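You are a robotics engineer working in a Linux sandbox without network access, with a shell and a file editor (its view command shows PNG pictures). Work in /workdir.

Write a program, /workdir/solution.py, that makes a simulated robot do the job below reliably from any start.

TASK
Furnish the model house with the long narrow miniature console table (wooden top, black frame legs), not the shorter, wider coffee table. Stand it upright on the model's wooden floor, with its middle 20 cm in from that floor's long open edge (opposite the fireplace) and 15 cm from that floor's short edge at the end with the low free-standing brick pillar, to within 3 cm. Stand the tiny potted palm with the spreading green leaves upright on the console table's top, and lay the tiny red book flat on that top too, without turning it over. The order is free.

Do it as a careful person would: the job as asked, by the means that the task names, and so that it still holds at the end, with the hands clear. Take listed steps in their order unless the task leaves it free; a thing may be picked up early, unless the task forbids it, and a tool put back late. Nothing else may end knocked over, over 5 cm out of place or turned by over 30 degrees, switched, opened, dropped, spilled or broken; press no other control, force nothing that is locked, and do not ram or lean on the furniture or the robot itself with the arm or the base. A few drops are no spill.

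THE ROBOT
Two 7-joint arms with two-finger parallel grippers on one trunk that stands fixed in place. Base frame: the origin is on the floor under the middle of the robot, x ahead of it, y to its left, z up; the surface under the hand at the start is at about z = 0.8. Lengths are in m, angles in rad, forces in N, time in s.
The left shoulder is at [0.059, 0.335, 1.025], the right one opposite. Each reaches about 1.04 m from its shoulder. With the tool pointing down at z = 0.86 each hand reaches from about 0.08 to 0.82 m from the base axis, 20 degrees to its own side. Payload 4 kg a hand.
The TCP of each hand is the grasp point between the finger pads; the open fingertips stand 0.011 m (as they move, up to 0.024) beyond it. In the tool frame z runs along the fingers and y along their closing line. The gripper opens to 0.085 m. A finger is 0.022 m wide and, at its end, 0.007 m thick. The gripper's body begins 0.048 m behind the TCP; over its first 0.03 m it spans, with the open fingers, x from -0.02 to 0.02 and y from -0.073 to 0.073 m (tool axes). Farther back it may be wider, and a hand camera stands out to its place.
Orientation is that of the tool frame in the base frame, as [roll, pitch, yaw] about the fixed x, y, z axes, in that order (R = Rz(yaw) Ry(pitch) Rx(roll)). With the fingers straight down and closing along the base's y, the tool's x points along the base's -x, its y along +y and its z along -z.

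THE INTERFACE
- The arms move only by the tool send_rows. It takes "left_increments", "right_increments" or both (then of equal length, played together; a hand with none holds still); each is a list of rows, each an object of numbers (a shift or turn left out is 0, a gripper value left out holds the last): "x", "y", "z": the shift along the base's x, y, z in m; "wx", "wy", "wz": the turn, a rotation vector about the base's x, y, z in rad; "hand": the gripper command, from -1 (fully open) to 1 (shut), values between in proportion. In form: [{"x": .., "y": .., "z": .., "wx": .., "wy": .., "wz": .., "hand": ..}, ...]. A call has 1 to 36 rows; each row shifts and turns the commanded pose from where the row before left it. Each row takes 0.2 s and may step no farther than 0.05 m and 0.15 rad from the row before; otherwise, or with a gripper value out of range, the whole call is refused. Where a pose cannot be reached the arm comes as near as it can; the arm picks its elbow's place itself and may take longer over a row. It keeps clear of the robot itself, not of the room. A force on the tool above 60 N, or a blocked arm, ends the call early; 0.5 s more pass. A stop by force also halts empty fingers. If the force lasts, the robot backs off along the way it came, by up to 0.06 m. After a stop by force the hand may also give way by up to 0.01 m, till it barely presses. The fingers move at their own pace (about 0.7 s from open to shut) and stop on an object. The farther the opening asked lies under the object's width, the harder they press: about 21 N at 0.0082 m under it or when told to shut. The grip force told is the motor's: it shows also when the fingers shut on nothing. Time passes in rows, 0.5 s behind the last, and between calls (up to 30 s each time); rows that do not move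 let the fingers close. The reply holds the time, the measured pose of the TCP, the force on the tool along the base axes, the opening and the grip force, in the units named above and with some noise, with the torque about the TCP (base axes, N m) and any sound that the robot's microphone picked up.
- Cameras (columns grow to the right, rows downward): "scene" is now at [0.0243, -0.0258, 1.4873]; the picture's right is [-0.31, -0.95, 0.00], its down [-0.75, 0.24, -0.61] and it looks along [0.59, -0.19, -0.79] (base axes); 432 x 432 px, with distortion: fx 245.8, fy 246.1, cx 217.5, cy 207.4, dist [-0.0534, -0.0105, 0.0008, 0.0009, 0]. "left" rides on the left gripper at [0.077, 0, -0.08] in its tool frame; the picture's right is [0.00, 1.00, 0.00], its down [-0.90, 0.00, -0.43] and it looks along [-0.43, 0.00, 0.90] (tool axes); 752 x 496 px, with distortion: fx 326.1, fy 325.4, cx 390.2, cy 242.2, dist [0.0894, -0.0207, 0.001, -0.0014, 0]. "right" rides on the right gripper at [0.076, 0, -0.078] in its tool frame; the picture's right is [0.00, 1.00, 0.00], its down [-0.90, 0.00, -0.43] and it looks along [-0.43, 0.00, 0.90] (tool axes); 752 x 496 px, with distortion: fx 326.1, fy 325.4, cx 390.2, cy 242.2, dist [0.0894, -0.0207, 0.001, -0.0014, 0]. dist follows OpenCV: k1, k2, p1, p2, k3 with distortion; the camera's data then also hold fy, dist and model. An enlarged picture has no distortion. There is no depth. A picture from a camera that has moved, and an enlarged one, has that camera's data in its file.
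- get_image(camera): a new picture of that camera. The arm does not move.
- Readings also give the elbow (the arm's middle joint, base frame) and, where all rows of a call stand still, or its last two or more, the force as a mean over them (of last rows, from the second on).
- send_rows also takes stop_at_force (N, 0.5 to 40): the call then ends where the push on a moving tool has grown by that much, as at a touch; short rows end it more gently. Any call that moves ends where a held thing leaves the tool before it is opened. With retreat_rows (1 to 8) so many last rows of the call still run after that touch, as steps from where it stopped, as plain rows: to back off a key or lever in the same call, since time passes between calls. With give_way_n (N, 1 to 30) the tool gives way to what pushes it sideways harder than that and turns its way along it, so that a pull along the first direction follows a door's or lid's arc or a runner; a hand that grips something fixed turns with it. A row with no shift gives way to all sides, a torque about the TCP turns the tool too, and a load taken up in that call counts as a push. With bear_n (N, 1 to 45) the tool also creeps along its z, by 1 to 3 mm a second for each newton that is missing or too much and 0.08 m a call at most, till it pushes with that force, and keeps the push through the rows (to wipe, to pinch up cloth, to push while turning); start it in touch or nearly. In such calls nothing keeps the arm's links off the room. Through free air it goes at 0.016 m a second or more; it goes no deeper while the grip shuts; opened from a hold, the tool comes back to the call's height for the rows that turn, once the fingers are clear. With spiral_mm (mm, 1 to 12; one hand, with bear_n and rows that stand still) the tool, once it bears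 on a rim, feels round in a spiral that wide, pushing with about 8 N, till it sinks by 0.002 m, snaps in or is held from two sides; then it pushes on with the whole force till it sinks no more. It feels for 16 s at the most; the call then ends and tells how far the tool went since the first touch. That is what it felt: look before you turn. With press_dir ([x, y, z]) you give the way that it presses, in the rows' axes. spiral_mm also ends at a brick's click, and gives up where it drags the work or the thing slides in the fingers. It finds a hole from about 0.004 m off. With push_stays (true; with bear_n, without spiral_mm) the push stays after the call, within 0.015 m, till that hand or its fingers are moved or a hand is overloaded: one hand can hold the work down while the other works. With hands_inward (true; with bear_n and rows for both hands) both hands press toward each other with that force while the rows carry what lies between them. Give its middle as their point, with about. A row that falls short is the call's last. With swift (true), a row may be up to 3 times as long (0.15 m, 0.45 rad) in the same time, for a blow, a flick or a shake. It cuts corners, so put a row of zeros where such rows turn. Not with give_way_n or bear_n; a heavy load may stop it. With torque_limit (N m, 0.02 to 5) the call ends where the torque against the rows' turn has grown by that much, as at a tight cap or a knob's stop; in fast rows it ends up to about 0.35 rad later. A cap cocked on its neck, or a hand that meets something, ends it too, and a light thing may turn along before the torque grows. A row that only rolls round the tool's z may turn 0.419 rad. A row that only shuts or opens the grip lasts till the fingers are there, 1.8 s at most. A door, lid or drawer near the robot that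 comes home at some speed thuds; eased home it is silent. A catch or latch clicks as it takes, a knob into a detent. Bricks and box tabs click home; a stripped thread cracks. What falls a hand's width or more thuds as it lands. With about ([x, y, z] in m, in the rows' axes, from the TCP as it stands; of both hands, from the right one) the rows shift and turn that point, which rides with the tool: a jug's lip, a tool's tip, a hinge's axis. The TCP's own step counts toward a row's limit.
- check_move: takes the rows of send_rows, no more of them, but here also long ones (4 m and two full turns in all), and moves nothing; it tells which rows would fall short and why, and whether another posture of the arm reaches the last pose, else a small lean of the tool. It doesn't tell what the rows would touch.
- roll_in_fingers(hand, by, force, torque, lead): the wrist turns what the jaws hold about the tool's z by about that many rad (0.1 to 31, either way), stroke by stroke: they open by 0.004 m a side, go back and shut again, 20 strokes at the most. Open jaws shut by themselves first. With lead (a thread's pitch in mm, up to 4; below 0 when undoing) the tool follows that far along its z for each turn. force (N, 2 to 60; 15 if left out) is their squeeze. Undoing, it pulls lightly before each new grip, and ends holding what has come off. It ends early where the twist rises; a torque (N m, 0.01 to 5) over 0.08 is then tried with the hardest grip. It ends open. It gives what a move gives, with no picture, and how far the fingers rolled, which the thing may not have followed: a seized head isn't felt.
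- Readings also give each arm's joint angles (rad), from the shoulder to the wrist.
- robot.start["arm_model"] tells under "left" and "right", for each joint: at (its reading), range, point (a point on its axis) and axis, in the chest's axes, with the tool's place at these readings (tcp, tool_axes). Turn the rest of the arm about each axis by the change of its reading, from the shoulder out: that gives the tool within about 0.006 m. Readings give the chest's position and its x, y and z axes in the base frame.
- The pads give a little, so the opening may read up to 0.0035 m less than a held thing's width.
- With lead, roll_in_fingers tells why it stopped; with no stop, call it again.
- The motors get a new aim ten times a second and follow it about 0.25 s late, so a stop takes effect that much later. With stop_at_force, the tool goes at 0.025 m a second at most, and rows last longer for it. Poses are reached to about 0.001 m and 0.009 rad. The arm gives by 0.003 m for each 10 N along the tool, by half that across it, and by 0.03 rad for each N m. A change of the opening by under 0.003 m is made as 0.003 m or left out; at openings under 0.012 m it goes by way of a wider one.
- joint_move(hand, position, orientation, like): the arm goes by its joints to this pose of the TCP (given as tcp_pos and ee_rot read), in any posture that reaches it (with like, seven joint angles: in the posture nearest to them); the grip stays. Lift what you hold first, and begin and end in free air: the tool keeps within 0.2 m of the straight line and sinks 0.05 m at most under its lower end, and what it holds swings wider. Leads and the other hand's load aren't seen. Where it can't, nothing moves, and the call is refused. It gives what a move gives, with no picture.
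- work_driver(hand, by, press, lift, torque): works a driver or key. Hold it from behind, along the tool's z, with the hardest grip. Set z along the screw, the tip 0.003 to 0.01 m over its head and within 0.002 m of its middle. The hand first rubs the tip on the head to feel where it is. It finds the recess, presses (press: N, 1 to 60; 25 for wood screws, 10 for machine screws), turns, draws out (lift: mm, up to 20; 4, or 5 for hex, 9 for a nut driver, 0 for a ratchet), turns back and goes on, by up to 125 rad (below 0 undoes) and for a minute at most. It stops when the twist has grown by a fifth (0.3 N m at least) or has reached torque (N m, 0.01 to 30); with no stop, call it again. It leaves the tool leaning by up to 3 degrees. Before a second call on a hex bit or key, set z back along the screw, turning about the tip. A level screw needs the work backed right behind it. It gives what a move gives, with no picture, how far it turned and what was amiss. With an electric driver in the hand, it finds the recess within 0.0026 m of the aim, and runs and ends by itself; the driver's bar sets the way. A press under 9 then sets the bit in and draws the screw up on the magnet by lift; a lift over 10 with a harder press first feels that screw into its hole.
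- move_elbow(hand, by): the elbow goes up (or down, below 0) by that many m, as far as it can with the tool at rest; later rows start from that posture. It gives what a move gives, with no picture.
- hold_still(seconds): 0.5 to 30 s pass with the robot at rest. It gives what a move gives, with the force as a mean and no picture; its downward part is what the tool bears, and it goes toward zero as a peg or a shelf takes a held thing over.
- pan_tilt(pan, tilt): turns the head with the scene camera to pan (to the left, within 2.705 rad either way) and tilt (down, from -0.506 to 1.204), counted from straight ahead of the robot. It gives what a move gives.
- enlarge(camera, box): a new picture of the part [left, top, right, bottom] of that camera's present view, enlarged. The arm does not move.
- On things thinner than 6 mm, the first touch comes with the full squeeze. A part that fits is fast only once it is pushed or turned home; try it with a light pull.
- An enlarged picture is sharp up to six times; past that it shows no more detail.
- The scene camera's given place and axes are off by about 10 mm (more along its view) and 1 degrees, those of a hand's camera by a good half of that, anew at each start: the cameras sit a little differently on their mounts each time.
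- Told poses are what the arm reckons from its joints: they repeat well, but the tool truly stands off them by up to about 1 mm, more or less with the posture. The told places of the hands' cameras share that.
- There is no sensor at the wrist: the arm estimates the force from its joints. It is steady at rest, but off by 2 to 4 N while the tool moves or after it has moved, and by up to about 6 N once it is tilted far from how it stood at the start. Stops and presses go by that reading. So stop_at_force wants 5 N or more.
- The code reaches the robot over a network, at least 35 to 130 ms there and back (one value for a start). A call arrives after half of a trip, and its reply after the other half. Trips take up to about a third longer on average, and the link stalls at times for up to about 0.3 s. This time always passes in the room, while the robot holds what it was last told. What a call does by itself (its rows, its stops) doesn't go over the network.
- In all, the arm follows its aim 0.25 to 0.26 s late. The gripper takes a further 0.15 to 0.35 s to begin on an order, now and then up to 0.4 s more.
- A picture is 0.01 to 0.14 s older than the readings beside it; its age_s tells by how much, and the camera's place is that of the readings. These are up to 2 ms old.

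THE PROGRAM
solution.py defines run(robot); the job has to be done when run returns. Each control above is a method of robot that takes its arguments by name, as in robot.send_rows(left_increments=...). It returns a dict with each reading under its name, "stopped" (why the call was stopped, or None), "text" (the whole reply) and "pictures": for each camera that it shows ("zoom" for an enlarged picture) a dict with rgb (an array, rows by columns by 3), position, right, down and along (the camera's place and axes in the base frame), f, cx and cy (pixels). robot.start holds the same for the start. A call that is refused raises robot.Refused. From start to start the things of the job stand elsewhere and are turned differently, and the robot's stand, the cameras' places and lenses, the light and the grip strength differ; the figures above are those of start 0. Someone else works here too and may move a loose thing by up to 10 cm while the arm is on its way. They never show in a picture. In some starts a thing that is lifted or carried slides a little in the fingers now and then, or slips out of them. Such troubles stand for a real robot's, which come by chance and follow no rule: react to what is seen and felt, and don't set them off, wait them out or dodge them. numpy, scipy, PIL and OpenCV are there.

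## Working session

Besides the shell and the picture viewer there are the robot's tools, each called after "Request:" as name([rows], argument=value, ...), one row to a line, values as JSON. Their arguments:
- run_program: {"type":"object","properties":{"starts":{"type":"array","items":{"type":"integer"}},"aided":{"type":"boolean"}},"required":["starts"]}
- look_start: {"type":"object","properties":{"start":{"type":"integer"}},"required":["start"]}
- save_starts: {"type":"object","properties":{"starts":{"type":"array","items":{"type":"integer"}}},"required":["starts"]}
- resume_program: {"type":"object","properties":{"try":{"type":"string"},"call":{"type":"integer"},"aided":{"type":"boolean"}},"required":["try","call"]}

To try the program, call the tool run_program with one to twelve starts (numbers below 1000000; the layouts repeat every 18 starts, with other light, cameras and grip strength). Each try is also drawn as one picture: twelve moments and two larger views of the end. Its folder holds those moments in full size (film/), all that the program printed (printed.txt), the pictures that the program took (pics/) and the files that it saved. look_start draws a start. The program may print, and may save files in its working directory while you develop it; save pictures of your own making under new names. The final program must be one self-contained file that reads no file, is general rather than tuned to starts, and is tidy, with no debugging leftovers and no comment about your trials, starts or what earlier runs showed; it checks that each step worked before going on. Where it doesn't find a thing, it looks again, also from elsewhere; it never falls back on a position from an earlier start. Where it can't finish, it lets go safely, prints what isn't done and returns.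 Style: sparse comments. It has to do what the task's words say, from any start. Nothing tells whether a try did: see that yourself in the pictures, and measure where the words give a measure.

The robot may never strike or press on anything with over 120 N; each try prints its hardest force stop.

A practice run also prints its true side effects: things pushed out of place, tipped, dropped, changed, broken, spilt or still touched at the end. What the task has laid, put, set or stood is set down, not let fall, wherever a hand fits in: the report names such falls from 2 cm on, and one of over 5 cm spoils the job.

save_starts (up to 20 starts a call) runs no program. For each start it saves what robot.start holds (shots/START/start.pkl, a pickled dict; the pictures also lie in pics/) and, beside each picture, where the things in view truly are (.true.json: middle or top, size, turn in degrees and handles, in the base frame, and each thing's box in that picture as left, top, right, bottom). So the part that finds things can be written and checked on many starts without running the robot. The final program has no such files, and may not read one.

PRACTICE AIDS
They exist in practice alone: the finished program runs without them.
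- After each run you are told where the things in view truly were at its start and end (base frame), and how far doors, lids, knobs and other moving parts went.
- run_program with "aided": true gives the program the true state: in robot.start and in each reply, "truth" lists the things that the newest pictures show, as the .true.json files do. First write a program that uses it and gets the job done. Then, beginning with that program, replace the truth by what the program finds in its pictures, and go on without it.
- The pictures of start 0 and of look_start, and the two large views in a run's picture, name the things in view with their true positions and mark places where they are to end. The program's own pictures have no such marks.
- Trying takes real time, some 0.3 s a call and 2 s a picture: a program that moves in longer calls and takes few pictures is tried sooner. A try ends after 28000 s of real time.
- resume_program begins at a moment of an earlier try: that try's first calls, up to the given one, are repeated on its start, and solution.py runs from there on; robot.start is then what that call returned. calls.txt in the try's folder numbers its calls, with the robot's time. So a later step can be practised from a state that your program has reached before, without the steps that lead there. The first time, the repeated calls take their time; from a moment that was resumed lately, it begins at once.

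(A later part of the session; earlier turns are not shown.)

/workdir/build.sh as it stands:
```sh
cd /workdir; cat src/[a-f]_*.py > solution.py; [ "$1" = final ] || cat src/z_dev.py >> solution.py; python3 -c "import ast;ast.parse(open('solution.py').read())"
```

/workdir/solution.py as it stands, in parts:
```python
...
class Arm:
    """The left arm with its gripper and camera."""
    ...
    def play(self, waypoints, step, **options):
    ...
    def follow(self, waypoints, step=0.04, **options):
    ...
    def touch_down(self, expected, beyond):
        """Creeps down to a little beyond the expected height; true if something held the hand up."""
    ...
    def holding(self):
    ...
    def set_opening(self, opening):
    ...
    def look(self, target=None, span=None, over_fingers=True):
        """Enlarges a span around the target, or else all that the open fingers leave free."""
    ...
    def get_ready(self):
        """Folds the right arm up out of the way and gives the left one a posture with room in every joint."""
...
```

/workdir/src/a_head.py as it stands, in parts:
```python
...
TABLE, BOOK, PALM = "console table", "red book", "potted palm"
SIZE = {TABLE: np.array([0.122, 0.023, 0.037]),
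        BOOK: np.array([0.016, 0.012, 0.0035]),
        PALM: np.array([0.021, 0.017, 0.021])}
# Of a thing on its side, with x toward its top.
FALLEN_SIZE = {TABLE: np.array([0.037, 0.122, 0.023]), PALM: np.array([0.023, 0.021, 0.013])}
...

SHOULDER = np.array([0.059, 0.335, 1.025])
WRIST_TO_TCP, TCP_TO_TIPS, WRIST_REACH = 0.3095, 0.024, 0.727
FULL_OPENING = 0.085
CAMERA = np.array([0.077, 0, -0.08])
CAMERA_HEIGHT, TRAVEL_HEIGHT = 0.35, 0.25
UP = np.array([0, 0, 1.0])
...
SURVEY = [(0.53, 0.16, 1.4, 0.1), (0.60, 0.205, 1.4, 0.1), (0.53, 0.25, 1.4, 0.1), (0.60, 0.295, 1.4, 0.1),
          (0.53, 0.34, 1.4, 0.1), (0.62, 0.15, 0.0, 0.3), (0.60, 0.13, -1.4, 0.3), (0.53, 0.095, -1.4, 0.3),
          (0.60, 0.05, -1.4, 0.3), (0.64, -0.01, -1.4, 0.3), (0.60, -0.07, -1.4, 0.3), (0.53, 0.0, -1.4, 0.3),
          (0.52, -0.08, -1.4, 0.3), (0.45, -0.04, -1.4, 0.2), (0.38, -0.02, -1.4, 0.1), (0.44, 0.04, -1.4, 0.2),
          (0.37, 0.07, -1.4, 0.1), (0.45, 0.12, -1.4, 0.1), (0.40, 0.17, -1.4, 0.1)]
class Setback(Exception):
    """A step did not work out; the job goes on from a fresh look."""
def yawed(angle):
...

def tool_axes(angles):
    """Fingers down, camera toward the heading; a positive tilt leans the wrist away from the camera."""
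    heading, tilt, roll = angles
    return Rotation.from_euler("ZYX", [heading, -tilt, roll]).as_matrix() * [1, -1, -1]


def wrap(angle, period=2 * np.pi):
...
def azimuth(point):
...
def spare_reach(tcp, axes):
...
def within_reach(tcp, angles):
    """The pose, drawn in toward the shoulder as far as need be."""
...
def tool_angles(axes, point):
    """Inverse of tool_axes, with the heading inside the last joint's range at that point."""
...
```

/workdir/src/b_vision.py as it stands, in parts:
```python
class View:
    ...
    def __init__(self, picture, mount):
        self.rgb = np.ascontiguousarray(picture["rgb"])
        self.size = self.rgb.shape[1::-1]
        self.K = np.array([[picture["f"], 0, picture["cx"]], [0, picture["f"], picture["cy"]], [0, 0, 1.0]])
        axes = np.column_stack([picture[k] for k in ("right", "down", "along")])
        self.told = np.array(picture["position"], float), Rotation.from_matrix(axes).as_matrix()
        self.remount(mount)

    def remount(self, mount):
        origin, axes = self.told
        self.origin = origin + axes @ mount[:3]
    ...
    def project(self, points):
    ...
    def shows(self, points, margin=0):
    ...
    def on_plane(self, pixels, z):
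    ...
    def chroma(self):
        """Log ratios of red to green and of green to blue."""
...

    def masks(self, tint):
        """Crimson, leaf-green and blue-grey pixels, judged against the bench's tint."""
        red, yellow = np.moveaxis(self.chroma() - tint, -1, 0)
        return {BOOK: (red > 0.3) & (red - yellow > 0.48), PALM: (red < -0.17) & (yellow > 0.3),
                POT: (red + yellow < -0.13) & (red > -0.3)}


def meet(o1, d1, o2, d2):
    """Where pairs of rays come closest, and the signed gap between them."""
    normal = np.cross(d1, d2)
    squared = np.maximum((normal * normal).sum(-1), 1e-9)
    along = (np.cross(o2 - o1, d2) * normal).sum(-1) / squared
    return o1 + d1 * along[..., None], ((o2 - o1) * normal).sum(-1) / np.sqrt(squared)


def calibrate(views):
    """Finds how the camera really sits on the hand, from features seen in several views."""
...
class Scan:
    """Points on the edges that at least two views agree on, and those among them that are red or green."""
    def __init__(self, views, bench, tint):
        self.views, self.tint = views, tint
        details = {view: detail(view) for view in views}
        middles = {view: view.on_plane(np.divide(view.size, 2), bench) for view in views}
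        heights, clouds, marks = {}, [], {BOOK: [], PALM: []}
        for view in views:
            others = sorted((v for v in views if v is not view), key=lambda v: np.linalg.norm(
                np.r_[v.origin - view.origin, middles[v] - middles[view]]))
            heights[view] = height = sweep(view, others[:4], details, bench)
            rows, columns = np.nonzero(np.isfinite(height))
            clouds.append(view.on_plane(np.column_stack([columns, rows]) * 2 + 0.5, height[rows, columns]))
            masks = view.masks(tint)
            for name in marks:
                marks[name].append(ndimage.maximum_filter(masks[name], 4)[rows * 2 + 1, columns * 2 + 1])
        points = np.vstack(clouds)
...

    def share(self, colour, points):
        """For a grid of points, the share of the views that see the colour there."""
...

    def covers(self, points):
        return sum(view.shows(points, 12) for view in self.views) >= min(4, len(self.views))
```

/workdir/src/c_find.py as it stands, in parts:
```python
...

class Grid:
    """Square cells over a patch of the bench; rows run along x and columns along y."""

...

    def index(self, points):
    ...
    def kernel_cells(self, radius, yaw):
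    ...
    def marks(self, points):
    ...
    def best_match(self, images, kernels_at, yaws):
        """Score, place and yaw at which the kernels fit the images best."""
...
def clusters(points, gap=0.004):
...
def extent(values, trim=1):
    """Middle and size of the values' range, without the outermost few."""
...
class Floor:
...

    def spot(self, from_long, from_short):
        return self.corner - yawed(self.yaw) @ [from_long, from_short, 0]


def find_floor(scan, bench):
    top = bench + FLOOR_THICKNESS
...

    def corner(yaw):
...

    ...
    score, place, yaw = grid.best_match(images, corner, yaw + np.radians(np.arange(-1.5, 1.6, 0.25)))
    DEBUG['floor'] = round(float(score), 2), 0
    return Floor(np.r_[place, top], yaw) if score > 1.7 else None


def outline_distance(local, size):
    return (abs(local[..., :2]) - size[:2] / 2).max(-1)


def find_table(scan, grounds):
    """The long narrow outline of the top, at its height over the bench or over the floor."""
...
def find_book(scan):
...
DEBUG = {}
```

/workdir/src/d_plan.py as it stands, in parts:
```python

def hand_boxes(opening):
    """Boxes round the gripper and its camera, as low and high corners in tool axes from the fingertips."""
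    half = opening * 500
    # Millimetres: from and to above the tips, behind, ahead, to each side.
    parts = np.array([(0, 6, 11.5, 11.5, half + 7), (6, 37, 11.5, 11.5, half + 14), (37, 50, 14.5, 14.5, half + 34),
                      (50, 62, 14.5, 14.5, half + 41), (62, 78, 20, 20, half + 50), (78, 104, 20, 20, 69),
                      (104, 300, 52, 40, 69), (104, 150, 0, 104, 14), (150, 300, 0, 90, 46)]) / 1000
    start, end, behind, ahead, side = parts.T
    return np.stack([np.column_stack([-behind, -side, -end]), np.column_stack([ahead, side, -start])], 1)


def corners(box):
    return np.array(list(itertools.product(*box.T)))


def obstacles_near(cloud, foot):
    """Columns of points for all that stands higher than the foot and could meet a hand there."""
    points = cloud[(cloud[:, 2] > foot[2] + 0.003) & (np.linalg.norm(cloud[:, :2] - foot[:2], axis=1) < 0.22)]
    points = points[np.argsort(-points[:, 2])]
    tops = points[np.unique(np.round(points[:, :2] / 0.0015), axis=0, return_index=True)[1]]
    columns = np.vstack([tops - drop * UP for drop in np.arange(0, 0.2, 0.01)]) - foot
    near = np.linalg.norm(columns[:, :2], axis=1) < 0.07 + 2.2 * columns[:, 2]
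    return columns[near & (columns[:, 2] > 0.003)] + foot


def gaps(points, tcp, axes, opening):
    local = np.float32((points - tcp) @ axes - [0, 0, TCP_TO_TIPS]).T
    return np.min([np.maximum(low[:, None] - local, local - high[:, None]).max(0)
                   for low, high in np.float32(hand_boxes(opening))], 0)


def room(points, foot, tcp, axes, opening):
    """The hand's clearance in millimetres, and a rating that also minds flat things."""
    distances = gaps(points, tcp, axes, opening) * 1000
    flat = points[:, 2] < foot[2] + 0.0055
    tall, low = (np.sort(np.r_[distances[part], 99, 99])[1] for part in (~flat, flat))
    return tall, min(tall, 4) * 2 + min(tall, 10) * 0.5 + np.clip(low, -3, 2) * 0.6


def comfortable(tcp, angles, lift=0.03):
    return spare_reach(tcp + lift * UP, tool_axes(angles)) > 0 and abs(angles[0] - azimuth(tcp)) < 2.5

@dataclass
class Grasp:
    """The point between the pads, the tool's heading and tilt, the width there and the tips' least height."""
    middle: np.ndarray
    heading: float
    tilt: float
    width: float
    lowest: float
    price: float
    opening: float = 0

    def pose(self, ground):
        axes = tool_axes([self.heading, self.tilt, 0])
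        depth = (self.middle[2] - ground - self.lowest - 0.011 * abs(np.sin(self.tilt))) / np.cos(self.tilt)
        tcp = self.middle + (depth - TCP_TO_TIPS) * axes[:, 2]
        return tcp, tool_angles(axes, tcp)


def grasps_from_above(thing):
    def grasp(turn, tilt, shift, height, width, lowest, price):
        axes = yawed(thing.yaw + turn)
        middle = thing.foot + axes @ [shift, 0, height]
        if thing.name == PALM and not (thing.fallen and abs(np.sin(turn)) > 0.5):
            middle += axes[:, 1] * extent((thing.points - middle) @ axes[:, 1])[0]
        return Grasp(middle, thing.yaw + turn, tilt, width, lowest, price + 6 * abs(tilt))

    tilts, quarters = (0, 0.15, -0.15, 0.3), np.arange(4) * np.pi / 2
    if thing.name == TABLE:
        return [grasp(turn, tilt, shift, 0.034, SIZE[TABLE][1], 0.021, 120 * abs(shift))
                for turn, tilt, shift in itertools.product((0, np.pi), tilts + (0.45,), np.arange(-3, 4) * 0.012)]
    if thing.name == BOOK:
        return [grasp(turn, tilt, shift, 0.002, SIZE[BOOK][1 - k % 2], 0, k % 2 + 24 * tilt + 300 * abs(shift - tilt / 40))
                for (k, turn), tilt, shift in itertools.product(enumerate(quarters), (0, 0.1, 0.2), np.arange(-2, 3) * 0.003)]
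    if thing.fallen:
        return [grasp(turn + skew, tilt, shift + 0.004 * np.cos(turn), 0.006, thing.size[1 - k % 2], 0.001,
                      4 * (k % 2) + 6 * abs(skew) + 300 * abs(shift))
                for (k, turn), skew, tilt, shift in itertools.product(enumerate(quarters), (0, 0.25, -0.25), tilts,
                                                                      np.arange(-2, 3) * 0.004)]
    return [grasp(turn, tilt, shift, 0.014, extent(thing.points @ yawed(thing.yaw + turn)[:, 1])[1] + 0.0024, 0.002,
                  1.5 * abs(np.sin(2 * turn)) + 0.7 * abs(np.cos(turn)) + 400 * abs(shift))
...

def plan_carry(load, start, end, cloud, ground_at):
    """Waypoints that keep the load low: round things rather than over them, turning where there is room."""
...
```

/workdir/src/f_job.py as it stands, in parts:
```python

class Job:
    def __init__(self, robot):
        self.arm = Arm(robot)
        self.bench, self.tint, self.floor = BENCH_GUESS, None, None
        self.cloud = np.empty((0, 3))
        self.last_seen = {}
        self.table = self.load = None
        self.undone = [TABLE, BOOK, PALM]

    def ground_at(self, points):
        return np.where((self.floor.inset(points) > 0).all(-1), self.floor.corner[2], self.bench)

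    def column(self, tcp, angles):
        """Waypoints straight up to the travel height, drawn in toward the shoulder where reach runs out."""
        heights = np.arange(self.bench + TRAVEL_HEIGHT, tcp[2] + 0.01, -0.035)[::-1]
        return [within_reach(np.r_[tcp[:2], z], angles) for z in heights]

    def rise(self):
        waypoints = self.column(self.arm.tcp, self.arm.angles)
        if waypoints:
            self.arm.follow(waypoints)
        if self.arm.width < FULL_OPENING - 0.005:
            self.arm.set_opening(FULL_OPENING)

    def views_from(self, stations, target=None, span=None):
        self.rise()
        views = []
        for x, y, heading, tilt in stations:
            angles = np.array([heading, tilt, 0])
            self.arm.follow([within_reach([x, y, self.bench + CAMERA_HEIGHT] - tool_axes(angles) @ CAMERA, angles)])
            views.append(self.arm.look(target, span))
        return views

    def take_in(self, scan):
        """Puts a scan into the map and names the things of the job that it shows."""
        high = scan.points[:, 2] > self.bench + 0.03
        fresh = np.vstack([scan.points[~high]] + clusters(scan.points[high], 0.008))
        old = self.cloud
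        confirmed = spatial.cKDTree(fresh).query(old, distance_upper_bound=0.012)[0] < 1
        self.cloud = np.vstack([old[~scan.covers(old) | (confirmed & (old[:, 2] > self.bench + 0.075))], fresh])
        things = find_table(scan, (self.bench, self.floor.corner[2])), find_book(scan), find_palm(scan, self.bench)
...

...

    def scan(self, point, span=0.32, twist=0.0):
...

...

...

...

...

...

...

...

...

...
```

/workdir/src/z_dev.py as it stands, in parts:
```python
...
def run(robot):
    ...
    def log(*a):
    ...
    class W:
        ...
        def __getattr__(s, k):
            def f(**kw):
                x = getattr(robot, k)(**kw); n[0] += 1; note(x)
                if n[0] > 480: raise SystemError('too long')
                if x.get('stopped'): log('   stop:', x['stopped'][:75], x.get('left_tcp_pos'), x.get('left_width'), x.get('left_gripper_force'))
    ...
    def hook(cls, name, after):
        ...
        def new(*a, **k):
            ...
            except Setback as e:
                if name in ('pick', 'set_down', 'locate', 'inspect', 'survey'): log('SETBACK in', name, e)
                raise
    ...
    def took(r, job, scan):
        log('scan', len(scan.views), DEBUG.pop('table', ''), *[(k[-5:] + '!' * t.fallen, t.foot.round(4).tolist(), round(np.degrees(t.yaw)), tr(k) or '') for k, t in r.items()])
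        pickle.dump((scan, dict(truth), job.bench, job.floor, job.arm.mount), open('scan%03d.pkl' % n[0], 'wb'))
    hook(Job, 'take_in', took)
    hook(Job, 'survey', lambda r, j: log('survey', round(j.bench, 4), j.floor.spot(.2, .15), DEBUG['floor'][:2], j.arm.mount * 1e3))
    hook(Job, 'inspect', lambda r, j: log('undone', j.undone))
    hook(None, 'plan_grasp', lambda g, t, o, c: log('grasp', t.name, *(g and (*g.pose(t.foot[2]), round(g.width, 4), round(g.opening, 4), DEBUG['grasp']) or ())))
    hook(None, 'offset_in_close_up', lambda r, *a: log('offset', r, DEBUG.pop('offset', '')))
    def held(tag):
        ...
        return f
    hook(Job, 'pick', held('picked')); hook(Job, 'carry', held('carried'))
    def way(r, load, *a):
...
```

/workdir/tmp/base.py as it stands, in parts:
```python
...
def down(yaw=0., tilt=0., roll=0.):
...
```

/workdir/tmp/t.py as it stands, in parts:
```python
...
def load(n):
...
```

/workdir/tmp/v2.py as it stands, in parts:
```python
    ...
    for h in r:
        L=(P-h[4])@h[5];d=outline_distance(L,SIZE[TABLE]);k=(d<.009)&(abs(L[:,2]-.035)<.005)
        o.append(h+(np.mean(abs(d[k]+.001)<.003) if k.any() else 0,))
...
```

```bash
cd /workdir/tmp; sed -i 's/o.append(h+(.*/o.append(h+(1-np.sum(d[k]>.004)\/(1+np.sum(abs(d[k])<.003)),))/; s/k=(d<.009)&(abs(L\[:,2\]-.035)<.005)/k=(d<.012)\&(abs(L[:,2]-.035)<.005)/' v2.py; python3 v2.py; python3 v.py | cut -c1-200
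```

```text
[0.29, 0.61, 0.62, 0.62, 0.66, 0.69, 0.7, 0.72, 0.74, 0.77, 0.78, 0.78, 0.79, 0.8, 0.8, 0.8, 0.8, 0.81, 0.81, 0.81, 0.83, 0.83, 0.85, 0.9, 0.9, 0.93, 0.93, 0.94]
upright 115 [0.45  0.535 0.64  0.79 ]
start100/scan117 0 4 0.45 [0.48, 0.65, 1.0, 0.28, 1.0] [0.6, -1.0, -1.5] 3
start109/scan237 0 4 0.47 [0.57, 0.5, 0.94, 0.28, 1.0] [-0.5, 0.5, 1.6] 3
start113/scan152 0 4 0.47 [0.53, 0.33, 1.0, 0.25, 0.99] [-2.7, -2.6, -0.5] 5
start102/scan199 0 4 0.48 [0.59, 0.25, 0.94, 0.23, 0.99] [2.0, 1.9, 0.5] 4
start105/scan200 0 4 0.5 [0.6, 0.42, 0.94, 0.23, 1.0] [-0.4, 0.6, -0.8] 2
start113/scan184 0 4 0.5 [0.57, 0.48, 0.98, 0.29, 1.0] [-1.4, -0.6, -0.3] 4
0.36 start102/scan049 0 0 [0.5, 0.24, 0.94, 0.3, 0.99] [0.418, -0.189, 0.813] 1
0.24 start108/scan049 0 0 [0.44, 0.3, 0.98, 0.47, 0.97] [0.469, -0.289, 0.814] 6
0.23 start100/scan154 90 0 [0.52, 0.32, 0.94, 0.29, 0.83] [0.469, -0.237, 0.813] 8
0.22 start108/scan354 49 0 [0.42, 0.29, 0.98, 0.47, 0.98] [0.469, -0.289, 0.814] 7
0.19 start108/scan070 49 0 [0.5, 0.35, 0.98, 0.56, 0.92] [0.469, -0.287, 0.814] 9
0.16 start108/scan164 49 0 [0.47, 0.82, 0.91, 0.85, 0.9] [0.436, -0.324, 0.84] 91
0.15 start110/scan188 180 0 [0.35, 0.67, 1.0, 0.78, 1.0] [0.236, 0.448, 0.811] 78
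0.15 start108/scan212 49 0 [0.46, 0.26, 0.9, 0.5, 0.97] [0.469, -0.289, 0.813] 6
```

```bash
cd /workdir/tmp; cp -r ../src src_v2; cat > v.py <<'EOF'
from t import *
files=sorted(glob.glob('../runs/01[1-8]*/scan*.pkl'))
files=[f for i,f in enumerate(files) if not ('start100' in f and int(f.split('scan')[-1][:-4])>400)]
W=[];B=[]
for f in files:
    try: scan,truth,bench,floor,mount=pickle.load(open(f,'rb'))
    except Exception: continue
    t=truth.get('miniature console table')
    DEBUG.clear();tb=find_table(scan,(bench,floor.corner[2]))
    if tb:
        g=np.stack([*np.mgrid[-.05:.051:.005,-.007:.0071:.0035],np.full((21,5),.037)],-1)@yawed(tb.yaw).T+tb.foot
        red=np.array([cv2.remap(v.chroma()[...,0]-scan.tint[0],np.float32(v.project(g)),None,0) for v in scan.views if v.shows(g.mean((0,1)),15)])
        W.append((np.linalg.norm(tb.foot[:2]-t['centre'][:2])<.02 if t else None,round(float(np.mean(red>.08)),2),round(float(np.median(red)),2),f[12:-4]))
    b=find_book(scan);t=truth.get('miniature book')
    if b and t:
        g=np.stack([*np.mgrid[-.006:.0061:.0005,-.004:.0041:.0005],np.full((25,17),.0035)],-1)@yawed(b.yaw).T+b.foot
        s=scan.share(BOOK,g)
        per=[float(np.mean(~(cv2.remap(np.float32(v.masks(scan.tint)[BOOK]),np.float32(v.project(g)),None,1)>.5))) for v in scan.views if v.shows(g.mean((0,1)),15)]
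        B.append((t['tilt'],round(float(np.median(per)),3),round(float(1-s.mean()),3),len(per),f[12:-4]))
print(sorted(W,key=lambda w:w[1])[:8]);print(len(B),sorted(B,key=lambda b:b[1])[:12],sorted(B,key=lambda b:b[1])[-2:])
EOF
python3 v.py
```

```text
[(np.False_, 0.0, -0.22, 'start108/scan164'), (np.False_, 0.0, -0.22, 'start108/scan274'), (np.False_, 0.0, -0.22, 'start108/scan416'), (np.True_, 0.88, 0.34, 'start104/scan141'), (np.True_, 0.88, 0.32, 'start105/scan200'), (np.True_, 0.88, 0.27, 'start106/scan264'), (np.True_, 0.88, 0.33, 'start114/scan142'), (np.True_, 0.89, 0.34, 'start102/scan199')]
144 [(180, 0.0, 0.0, 4, 'start109/scan175'), (180, 0.0, 0.0, 4, 'start109/scan183'), (180, 0.0, 0.0, 4, 'start109/scan206'), (180, 0.0, 0.0, 4, 'start109/scan237'), (0, 0.156, 0.157, 4, 'start113/scan184'), (0, 0.159, 0.157, 4, 'start113/scan152'), (0, 0.164, 0.166, 4, 'start112/scan142'), (0, 0.166, 0.168, 4, 'start100/scan109'), (0, 0.167, 0.166, 4, 'start112/scan110'), (0, 0.169, 0.181, 4, 'start101/scan170'), (0, 0.169, 0.167, 4, 'start101/scan167'), (0, 0.169, 0.175, 4, 'start102/scan167')] [(0, 0.275, 0.275, 12, 'start110/scan041'), (0, 0.278, 0.277, 12, 'start110/scan250')]
```

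```bash
cd /workdir; python3 - <<'EOF'
import re
p='src/a_head.py';s=open(p).read()
a=s.index('# Of a thing on its side');b=s.index('SHOULDER =')
s=s[:a]+'''FALLEN_PALM_SIZE = np.array([0.023, 0.021, 0.013])
POT, WOOD, DARK = "pot", "wood", "dark"
FLOOR_THICKNESS, LEAF_HEIGHT, BAR = 0.012, 0.0172, 0.002
BENCH_GUESS = 0.8

# Places in the house are told as distances from the floor's long open edge and from its short edge.
GOAL, CLEARING = np.array([0.20, 0.15]), np.array([0.18, 0.055])
WAY_OUT = 1.2
# The brickwork on the fireplace's side, too plain and too tall for the stereo: both ranges and the height.
WALLS = [(0.268, 0.39, 0.008, 0.025, 0.055), (0.33, 0.39, 0.02, 0.09, 0.195), (0.365, 0.39, 0.09, 0.22, 0.055),
         (0.30, 0.39, 0.215, 0.45, 0.025), (0.322, 0.39, 0.225, 0.45, 0.125), (0.325, 0.39, 0.285, 0.40, 0.3)]

'''+s[b:]
s=s.replace('''def tool_axes(angles):''','''def pitched(angle):
    return Rotation.from_euler("y", angle).as_matrix()


def tool_axes(angles):''')
open(p,'w').write(s)

p='src/b_vision.py';s=open(p).read()
s=s.replace('''        self.remount(mount)

    def remount''','''        self.remount(mount)
        self.masks = {}

    def remount''')
a=s.index('    def masks(self, tint)');b=s.index('def meet(')
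s=s[:a]+'''    def sort_colours(self, tint):
        """Marks crimson, leaf-green, blue-grey, brown and dark pixels, judged against the bench's tint."""
        red, yellow = np.moveaxis(self.chroma() - tint, -1, 0)
        light = cv2.GaussianBlur(self.rgb, (0, 0), 0.8).max(-1)
        self.masks = {BOOK: (red > 0.3) & (red - yellow > 0.48), PALM: (red < -0.17) & (yellow > 0.3),
                      POT: (red + yellow < -0.13) & (red > -0.3), WOOD: red > 0.08,
                      DARK: ndimage.minimum_filter(light, 5) < 0.55 * np.median(light)}

    def sees(self, colour, points):
        columns, rows = np.moveaxis(self.project(points).round().astype(int), -1, 0)
        return self.masks[colour][rows.clip(0, self.size[1] - 1), columns.clip(0, self.size[0] - 1)]


'''+s[b:]
s=s.replace('''            masks = view.masks(tint)
            for name in marks:
                marks[name].append(ndimage.maximum_filter(masks[name], 4)''','''            view.sort_colours(tint)
            for name in marks:
                marks[name].append(ndimage.maximum_filter(view.masks[name], 4)''')
a=s.index('    def share(');b=s.index('    def covers(')
s=s[:a]+'''    def showing(self, point, margin=15):
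        return [view for view in self.views if view.shows(point, margin)] or self.views

    def share(self, colour, points):
        """For each point, the share of the views that see the colour there."""
        return np.mean([view.sees(colour, points) for view in self.showing(points.reshape(-1, 3).mean(0))], 0)

'''+s[b:]
open(p,'w').write(s)

p='src/c_find.py';s=open(p).read()
a=s.index('@dataclass\nclass Thing');b=s.index('class Grid')
s=s[:a]+'''@dataclass
class Thing:
    """A box, told by the middle of its underside; a fallen thing is one that has the wrong side up."""
    name: str
    foot: np.ndarray
    axes: np.ndarray
    size: np.ndarray
    fallen: bool = False
    points: np.ndarray = None

    @property
    def yaw(self):
        return np.arctan2(self.axes[1, 0], self.axes[0, 0])

    @property
    def place(self):
        """The point under its middle, at the level of its lowest corner."""
        return self.at([0, 0, self.size[2] / 2]) - abs(self.axes[2]) @ self.size / 2 * UP

    def at(self, local):
        return self.foot + np.asarray(local) @ self.axes.T

    def local(self, points):
        return (points - self.foot) @ self.axes

    def top(self, share):
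        """A grid of points on that share of its upper face."""
        return self.at(np.stack([*share / 2 * np.mgrid[-1:1:25j, -1:1:17j], np.ones((25, 17))], -1) * self.size)

    def contains(self, points, margin):
        local = self.local(points)
        return (outline_distance(local, self.size) < margin) & (local[..., 2] < self.size[2] + margin)


def outline_distance(local, size):
    return (abs(local[..., :2]) - size[:2] / 2).max(-1)


'''+s[b:]
a=s.index('    def spot(self');b=s.index('def find_floor')
s=s[:a]+'''    def spot(self, inset):
        return self.corner - np.asarray(inset) @ yawed(self.yaw)[:, :2].T

    def ground_at(self, points, margin=0.0):
        return self.corner[2] - FLOOR_THICKNESS * (self.inset(points) < -margin).any(-1)

    def walls(self):
        return np.vstack([self.spot(np.mgrid[a:b:0.006, c:d:0.006].reshape(2, -1).T) + height * UP
                          for a, b, c, d, height in WALLS])


'''+s[b:]
s=s.replace("    DEBUG['floor'] = round(float(score), 2), 0\n","")
s=s[:s.index('def outline_distance(local, size):\n    return (abs(local[..., :2]) - size[:2] / 2).max(-1)\n\n\ndef find_table')]+'''def find_upright_table(scan, floor):
    """The long narrow outline of a wooden top, at its height over the bench or over the floor."""
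    size, found = SIZE[TABLE], []
    for ground in floor.corner[2] - np.array([FLOOR_THICKNESS, 0]):
        level = scan.points[abs(scan.points[:, 2] - ground - size[2]) < 0.003]
        if len(level) < 100:
            continue
        grid = Grid(level, 0.002, 0.03)

        def outline(yaw):
            local = grid.kernel_cells(0.075, yaw)
            distance = outline_distance(local, size)
            rim, around = abs(distance + 0.0005) < 0.001, abs(distance - 0.007) < 0.002
            ends = rim & (abs(local[..., 0]) > size[0] / 2 - 0.002)
            return [0.8 * rim / rim.sum() + 0.2 * ends / ends.sum() - 0.7 * around / around.sum()]

        score, place, yaw = grid.best_match([grid.marks(level)], outline, np.radians(np.arange(0, 180, 2)))
        table = Thing(TABLE, np.r_[place, ground], yawed(yaw), size)
        if score > 0.68 and scan.share(WOOD, table.top(0.7)).mean() > 0.5:
            own = level[table.contains(level, 0.004)]
            yaw = min(yaw + np.arange(-0.05, 0.05, 0.003), key=lambda a: extent(own @ yawed(a)[:, 1], 2)[1])
            middle = yawed(yaw) @ extent(own @ yawed(yaw))[0]
            found.append((score, Thing(TABLE, np.r_[middle[:2], np.median(own[:, 2]) - size[2]], yawed(yaw), size)))
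    return max(found, key=lambda f: f[0])[1] if found else None


def table_wires():
    """Points along the rim of the top and along the bars of the frame, and which of them are on bars."""
    x, y, z = SIZE[TABLE] * [0.5, 0.5, 1] - [0.001, 0.0007, 0.0003]
    under, wires = z - 0.004, []
    for side in (-1, 1):
        leg = [[side * x, y, under], [side * x, y, 0.001], [side * x, -y, 0.001], [side * x, -y, under]]
        wires += [np.linspace(a, b, 8) for a, b in zip(leg, leg[1:])]
        wires += [np.linspace([-x, side * y, under], [x, side * y, under], 13),
                  np.linspace([-x, side * y, z], [x, side * y, z], 25),
                  np.linspace([side * x, -y, z], [side * x, y, z], 6)]
    wires = np.vstack(wires)
    return wires, wires[:, 2] < z - 0.001


WIRES, ON_BAR = table_wires()


def wires_in_sight(view, table):
    """Which of the wire points the table's top does not hide."""
    eye = table.local(view.origin)
    share = (table.size[2] - 0.0015 - WIRES[:, 2]) / (eye[2] - WIRES[:, 2])
    beside = outline_distance(WIRES + share[:, None] * (eye - WIRES), table.size) > 0
    return (~ON_BAR | beside | (share < 0)) & view.shows(table.at(WIRES))


def table_guesses(points, bench):
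    """Poses that lay a long edge of the top on a line of points, the best backed first."""
    low, cell = points.min(0) - 0.01, 0.002
    filled = np.zeros(np.int32((points.max(0) + 0.01 - low) / cell), bool)
    filled[tuple(np.int32((points - low) / cell).T)] = True
    filled = ndimage.maximum_filter(filled, 3)

    def backed(places):
        return filled[tuple(np.moveaxis(np.int32((places - low) / cell).clip(0, np.subtract(filled.shape, 1)), -1, 0))]

    ends = points[np.unique(np.round(points / 0.004), axis=0, return_index=True)[1]]
    a, b = ends[spatial.cKDTree(ends).query_pairs(0.124, output_type="ndarray").T]
    lines = np.flatnonzero((np.linalg.norm(b - a, axis=1) > 0.112) & (abs(b - a)[:, 2] < 0.045))
    lines = lines[backed(np.linspace(a[lines], b[lines], 17)).mean(0) > 0.75] if len(lines) else lines
    if not len(lines):
        return []
    middles, runs = (a + b)[lines] / 2, (b - a)[lines]
    distinct = np.unique(np.round(np.hstack([middles / 0.003, runs / 0.01])), axis=0, return_index=True)[1]
    middles, (x, y, z) = middles[distinct], runs[distinct].T
    level = Rotation.from_euler("ZY", np.column_stack([np.arctan2(y, x), -np.arctan2(z, np.hypot(x, y))])).as_matrix()
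    guesses = []
    for roll, side in itertools.product(np.radians(np.arange(0, 360, 10)), (-1, 1)):
        axes = level @ Rotation.from_euler("x", roll).as_matrix()
        feet = middles - axes @ [0, side * 0.011, 0.0355]
        wires = feet[:, None] + WIRES @ axes.transpose(0, 2, 1)
        scores = backed(wires).mean(1) * (wires[..., 2].min(1) > bench - 0.005)
        guesses += [(scores[k], Thing(TABLE, feet[k], axes[k], SIZE[TABLE])) for k in np.argsort(-scores)[:3]]
    return [table for _, table in sorted(guesses, key=lambda guess: -guess[0])[:60]]


def fit_table(scan, tree, raised, table):
    """Draws the wires onto the scan's points, and scores the fit by points, colours and free outline."""
    views = [view for view in scan.views if view.shows(table.at(WIRES)).mean() > 0.8]
    if len(views) < 2:
        return 0, table
    for reach in np.linspace(0.005, 0.002, 15):
        sight = np.array([wires_in_sight(view, table) for view in views])
        seen = sight.mean(0) > 0.6
        distances, nearest = tree.query(table.at(WIRES))
        backed = seen & (distances < reach)
        if backed.sum() < 30:
            return 0, table
        wires, points = WIRES[backed], scan.points[nearest[backed]]
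        axes = Rotation.align_vectors(points - points.mean(0), wires - wires.mean(0))[0].as_matrix()
        table = replace(table, foot=points.mean(0) - axes @ wires.mean(0), axes=axes, fallen=axes[2, 2] < 0.94)
    bars = sight[:, ON_BAR]
    pale_bars = np.mean(bars & ~np.array([view.sees(DARK, table.at(WIRES[ON_BAR])) for view in views])) * bars.mean()
    pale_top = np.mean([~view.sees(DARK, table.top(0.7)) & ~view.sees(WOOD, table.top(0.7)) for view in views])
    local = table.local(raised)
    outside = outline_distance(local[abs(local[:, 2] - 0.035) < 0.005], table.size)
    clutter = np.sum(abs(outside - 0.008) < 0.004) / (1 + np.sum(abs(outside) < 0.003))
    return backed.sum() / seen.sum() - pale_bars - pale_top - clutter, table


def find_tipped_table(scan, floor):
    """The table in any pose, by its wire frame."""
    bench = floor.corner[2] - FLOOR_THICKNESS
    rise = scan.points[:, 2] - floor.ground_at(scan.points, 0.002)
    raised = scan.points[(rise > 0.003) & (rise < 0.075)]
    if len(raised) < 100:
        return None
    tree = spatial.cKDTree(scan.points)
    fits = [fit_table(scan, tree, raised, guess) for guess in table_guesses(raised, bench)]
    fits = [(score, table) for score, table in fits if score > 0.45 and -0.005 < table.place[2] - bench < 0.04]
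    return max(fits, key=lambda fit: fit[0])[1] if fits else None


def book_in(view, top):
    """Middle and yaw of a red cover of the book's size close to the given point."""
    for contour in cv2.findContours(np.uint8(view.masks[BOOK]), cv2.RETR_EXTERNAL, cv2.CHAIN_APPROX_NONE)[0]:
        middle, sides, angle = cv2.minAreaRect(np.float32(view.on_plane(contour[:, 0], top[2])[:, :2] * 1000))
        middle, misfit = np.divide(middle, 1000), np.sort(sides)[::-1] / 1000 - SIZE[BOOK][:2]
        if np.linalg.norm(middle - top[:2]) < 0.006 and (abs(misfit - 0.0005) < 0.0025).all():
            return np.r_[middle, np.radians(angle + 90 * (sides[1] > sides[0]))]
    return None


def find_book(scan):
    """The red book; it counts as fallen if its title does not show."""
    for points in clusters(scan.coloured[BOOK]):
        middle, size = extent(points)
        if not 0.009 < size[:2].min() <= size[:2].max() < 0.024:
            continue
        top = np.r_[middle[:2], np.percentile(points[:, 2], 70)]
        fits = np.array([fit for fit in (book_in(view, top) for view in scan.showing(top)) if fit is not None])
        if len(fits) >= 2:
            yaw = fits[0, 2] + np.median(wrap(fits[:, 2] - fits[0, 2], np.pi))
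            book = Thing(BOOK, np.r_[np.median(fits[:, :2], 0), top[2] - SIZE[BOOK][2]], yawed(yaw), SIZE[BOOK])
            plain = [view.sees(BOOK, book.top(0.7)).mean() > 0.93 for view in scan.showing(top)]
            return replace(book, fallen=np.mean(plain) > 0.4)
    return None


def fallen_palm(scan, leaves, top):
    """The palm on its side, with x toward its crown, if its pot shows beside the leaves rather than under them."""
    crown = extent(leaves)[0][:2]
    grid = Grid([crown], 0.0005, 0.028)
    cells = grid.cells()
    grey = scan.share(POT, np.insert(cells, 2, top - 0.007, -1))
    radius, distance = np.linalg.norm(grid.kernel_cells(0.008, 0), axis=-1), np.linalg.norm(cells - crown, axis=-1)
    disc, ring = radius < 0.0035, abs(radius - 0.007) < 0.001
    scores = ndimage.convolve(grey, disc / disc.sum() - 0.7 * ring / ring.sum()) * (abs(distance - 0.0115) < 0.0055)
    if scores.max() < 0.45 or grey[distance < 0.004].mean() > 0.1:
        return None
    pot = grid.place(np.unravel_index(scores.argmax(), scores.shape))
    pot = np.average(cells, (0, 1), (grey * (np.linalg.norm(cells - pot, axis=-1) < 0.0065))[..., None] * [1, 1])
    green = cells[(scan.share(PALM, np.insert(cells, 2, top - 0.005, -1)) > 0.4) & (distance < 0.016)]
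    green = np.vstack([green, leaves[:, :2]])
    axes = yawed(np.arctan2(*(crown - pot)[::-1]))[:2, :2]
    axes = yawed(np.arctan2(*(axes @ [0.0125, extent((green - pot) @ axes[:, 1])[0]])[::-1]))
    return Thing(PALM, np.r_[pot, top - FALLEN_PALM_SIZE[2]] + 0.0075 * axes[:, 0], axes, FALLEN_PALM_SIZE, True, leaves)


def find_palm(scan, floor):
    for leaves in clusters(scan.coloured[PALM], 0.005):
        middle, size = extent(leaves)
        if 0.011 < size[:2].max() < 0.027 and middle[2] < floor.corner[2] + 0.073:
            top = np.percentile(leaves[:, 2], 95)
            axes = yawed(max(np.arange(0, np.pi, 0.05), key=lambda a: extent(leaves @ yawed(a)[:, 0])[1]))
            foot = np.r_[(axes @ extent(leaves @ axes)[0])[:2], top - LEAF_HEIGHT]
            return fallen_palm(scan, leaves, top) or Thing(PALM, foot, axes, SIZE[PALM], False, leaves)
    return None


def table_offset(view, table, ahead, left):
    """How far the top lies to the left of where it was seen, judged by the half toward the camera."""
    length, width, height = table.size
    along, across = np.mgrid[0.01:length / 2 + 0.015:0.0005, -0.03:0.0301:0.0005]
    points = table.at(height * UP) + along[..., None] * ahead + across[..., None] * left
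    top = cv2.remap(np.log(cv2.GaussianBlur(view.rgb, (0, 0), 1).astype(np.float32) + 25),
                    np.float32(view.project(points)), None, cv2.INTER_LINEAR, borderMode=cv2.BORDER_REPLICATE)
    sides = np.linalg.norm(np.gradient(top[along[:, 0] < length / 2 - 0.005].mean(0), axis=0), axis=1)
    ends = np.linalg.norm(np.gradient(top[:, abs(across[0]) < 0.008].mean(1), axis=0), axis=1)
    sides, apart = ndimage.maximum_filter(sides, 3), round(width / 0.0005)
    pairs = np.minimum(sides[:-apart], sides[apart:])
    offset = across[0, pairs.argmax()] + width / 2
    end = ends[abs(along[:, 0] - length / 2) < 0.005].max()
    return offset if abs(offset) < 0.005 and min(pairs.max(), end) > 0.025 else None


def offset_in_close_up(view, thing, left):
    """How far the thing lies toward the hand's left of where it was seen; None if it is not there any more."""
    if thing.name == TABLE and thing.fallen:
        bars = thing.at(WIRES[ON_BAR & wires_in_sight(view, thing)])
        return 0.0 if len(bars) > 15 and view.sees(DARK, bars).mean() > 0.6 else None
    if thing.name == TABLE:
        return table_offset(view, thing, np.cross(left, thing.axes[:, 2]), left)
    if thing.name == BOOK:
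        fit = book_in(view, thing.at(thing.size[2] * UP))
        if fit is None or abs(wrap(fit[2] - thing.yaw, np.pi)) > 0.2:
            return None
        return (fit[:2] - thing.foot[:2]) @ left[:2]
    middle = thing.points.mean(0)
    leaves = view.on_plane(np.argwhere(view.masks[PALM])[:, ::-1], middle[2])
    leaves = leaves[np.linalg.norm(leaves - middle, axis=1) < 0.018]
    if len(leaves) < 200 or np.linalg.norm(leaves.mean(0) - middle) > 0.006:
        return None
    return extent(leaves @ left, 0.3)[0] - extent(thing.points @ left)[0]
'''
open(p,'w').write(s)

p='src/d_plan.py';s=open(p).read()
s='''

def hand_boxes(opening):
    """Boxes round the gripper and its camera, as low and high corners in tool axes from the fingertips."""
    half = opening * 500
    # Millimetres: from and to above the tips, behind, ahead, to each side.
    parts = np.array([(0, 6, 11.5, 11.5, half + 7), (6, 37, 11.5, 11.5, half + 14), (37, 50, 14.5, 14.5, half + 34),
                      (50, 62, 14.5, 14.5, half + 41), (62, 78, 20, 20, half + 50), (78, 104, 20, 20, 69),
                      (104, 150, 52, 40, 69), (104, 150, 0, 104, 14), (150, 210, 52, 40, 69), (150, 210, 0, 90, 46),
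                      (210, 300, 52, 90, 69)]) / 1000
    start, end, behind, ahead, side = parts.T
    return np.stack([np.column_stack([-behind, -side, -end]), np.column_stack([ahead, side, -start])], 1)


def corners(box):
    return np.array(list(itertools.product(*box.T)))


def gaps(points, tcp, axes, opening):
    local = np.float32((points - tcp) @ axes - [0, 0, TCP_TO_TIPS]).T
    return np.min([np.maximum(low[:, None] - local, local - high[:, None]).max(0)
                   for low, high in np.float32(hand_boxes(opening))], 0)


def is_steep(axes):
    return -axes[2, 2] < np.cos(0.52)


class Room:
    """All that stands higher than a place and could meet a hand there, as columns of points."""

    def __init__(self, cloud, floor, place):
        self.floor, self.level = floor, place[2]
        distance = np.linalg.norm((cloud - place)[:, :2], axis=1)
        order = [k for k in np.argsort(-cloud[:, 2]) if cloud[k, 2] > self.level + 0.003 and distance[k] < 0.36]
        cell = np.where(distance[order] < 0.06, 0.0015, 0.005)[:, None]
        tops = cloud[order][np.unique(np.round(cloud[order, :2] / cell) * cell, axis=0, return_index=True)[1]]
        columns = np.vstack([tops - drop * UP for drop in np.arange(0, 0.3, 0.01)])
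        self.points = columns[columns[:, 2] > self.level + 0.003]

    def lean_price(self, tcp, axes):
        """A steep lean is for the clearing alone, with the wrist out of the house."""
        if not is_steep(axes):
            return 0
        askew = abs(wrap(np.arctan2(-axes[1, 2], -axes[0, 2]) - self.floor.yaw - WAY_OUT))
        away = abs(self.floor.inset(tcp) - CLEARING)
        allowed = -axes[2, 2] > 0.4 and askew < 0.6 and (away < [0.09, 0.07]).all()
        return 4 * askew + 40 * np.linalg.norm(away) if allowed else np.inf

    def rate(self, tcp, axes, opening):
        """Rates the hand's clearance at that pose; minus infinity where it does not fit or reach."""
        price = self.lean_price(tcp, axes)
        if price == np.inf or spare_reach(tcp + 0.03 * UP, axes) < 0:
            return -np.inf
        twist = abs(tool_angles(axes, tcp)[0] - azimuth(tcp))
        if twist > 2.5:
            return -np.inf
        across = np.linalg.norm((self.points - tcp) @ axes[:, :2], axis=1)
        points = self.points[across < 0.13]
        millimetres = gaps(points, tcp, axes, opening) * 1000
        flat = points[:, 2] < self.level + 0.0055
        tall, low = (np.sort(np.r_[millimetres[part], 99, 99])[1] for part in (~flat, flat))
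        if tall < -1:
            return -np.inf
        return min(tall, 4) * 2 + min(tall, 10) * 0.5 + np.clip(low, -3, 2) * 0.6 - 0.3 * twist - price


@dataclass
class Load:
    """A held thing as it is to be set down: its foot and its axes in the tool frame."""
    name: str
    size: np.ndarray
    foot: np.ndarray
    frame: np.ndarray
    opening: float

    def tool_pose(self, foot, yaw):
        axes = yawed(yaw) @ self.frame.T
        return foot - axes @ self.foot, axes

    def bodies(self, axes):
        """Corners of the thing's and the hand's boxes, from the thing's foot in base axes."""
        own = corners(self.size * np.array([[-0.5, -0.5, 0], [0.5, 0.5, 1]])) @ self.frame.T
        hand = [corners(box) + [0, 0, TCP_TO_TIPS] - self.foot for box in hand_boxes(self.opening - 0.007)]
        return [body @ axes.T for body in [own] + hand]


@dataclass
class Grasp:
    """A pose of the tool on a thing, and that thing told from the side that is to come down."""
    tips: np.ndarray
    axes: np.ndarray
    width: float
    price: float
    rest: Thing
    turns_left: int
    over_ground: float = None
    opening: float = 0.04

    @property
    def tcp(self):
        return self.tips - TCP_TO_TIPS * self.axes[:, 2]

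    def load(self, rest, tcp, axes):
        return Load(rest.name, rest.size, (rest.foot - tcp) @ axes, axes.T @ rest.axes, self.opening)


def grasps_from_above(thing):
    def grasp(turn, tilt, shift, height, width, lowest, price):
        axes = thing.axes @ tool_axes([turn, tilt, 0])
        middle = thing.at(yawed(turn) @ [shift, 0, height])
        if thing.name == PALM and not (thing.fallen and abs(np.sin(turn)) > 0.5):
            middle += axes[:, 1] * extent((thing.points - middle) @ axes[:, 1])[0]
        tips = middle + axes[:, 2] * (height - lowest - 0.011 * abs(np.sin(tilt))) / np.cos(tilt)
        return Grasp(tips, axes, width, price + 6 * abs(tilt), thing, int(thing.fallen),
                     None if thing.name == TABLE else lowest)

    tilts, quarters = (0, 0.15, -0.15, 0.3), list(enumerate(np.arange(4) * np.pi / 2))
    if thing.name == TABLE:
        return [grasp(turn, tilt, shift, 0.034, thing.size[1], 0.021, 120 * abs(shift))
                for turn, tilt, shift in itertools.product((0, np.pi), tilts + (0.45,), np.arange(-3, 4) * 0.012)
                if not thing.fallen]
    if thing.name == BOOK:
        return [grasp(turn, tilt, shift + np.clip(tilt / 40, -0.007, 0.007), 0.002, thing.size[1 - k % 2], 0,
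                      k % 2 + 24 * abs(tilt) + 300 * abs(shift))
                for (k, turn), tilt in itertools.product(quarters, (0, 0.1, 0.2, -0.2, 0.35, -0.35, 0.5))
                for shift in np.arange(-2, 3) * (0.003 if abs(tilt) < 0.15 else 0.0015)]
    if thing.fallen:
        return [grasp(turn + skew, tilt, shift + 0.004 * np.cos(turn), 0.006, thing.size[1 - k % 2], 0.001,
                      4 * (k % 2) + 6 * abs(skew) + 300 * abs(shift))
                for (k, turn), skew, tilt, shift in itertools.product(quarters, (0, 0.25, -0.25), tilts,
                                                                      np.arange(-2, 3) * 0.004)]
    return [grasp(turn, tilt, shift, 0.014, extent(thing.points @ yawed(thing.yaw + turn)[:, 1])[1] + 0.0024, 0.002,
                  1.5 * abs(np.sin(2 * turn)) + 0.7 * abs(np.cos(turn)) + 400 * abs(shift))
            for turn, tilt, shift in itertools.product(np.arange(24) * np.pi / 12, tilts, (0, 0.003, -0.003))]


def leg_grasps(table):
    """Grasps on a leg frame, closing along the table's length, so that leaning the tool rolls the table."""
    # Heading and tilt in the table's cross-section, the tips' place there, and quarter turns left afterwards.
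    holds = [(0, -0.66, 0.010, 0.0083, 0), (np.pi, 0.91, 0.006, 0.010, 0), (0, -1.57, -0.005, 0.008, 1),
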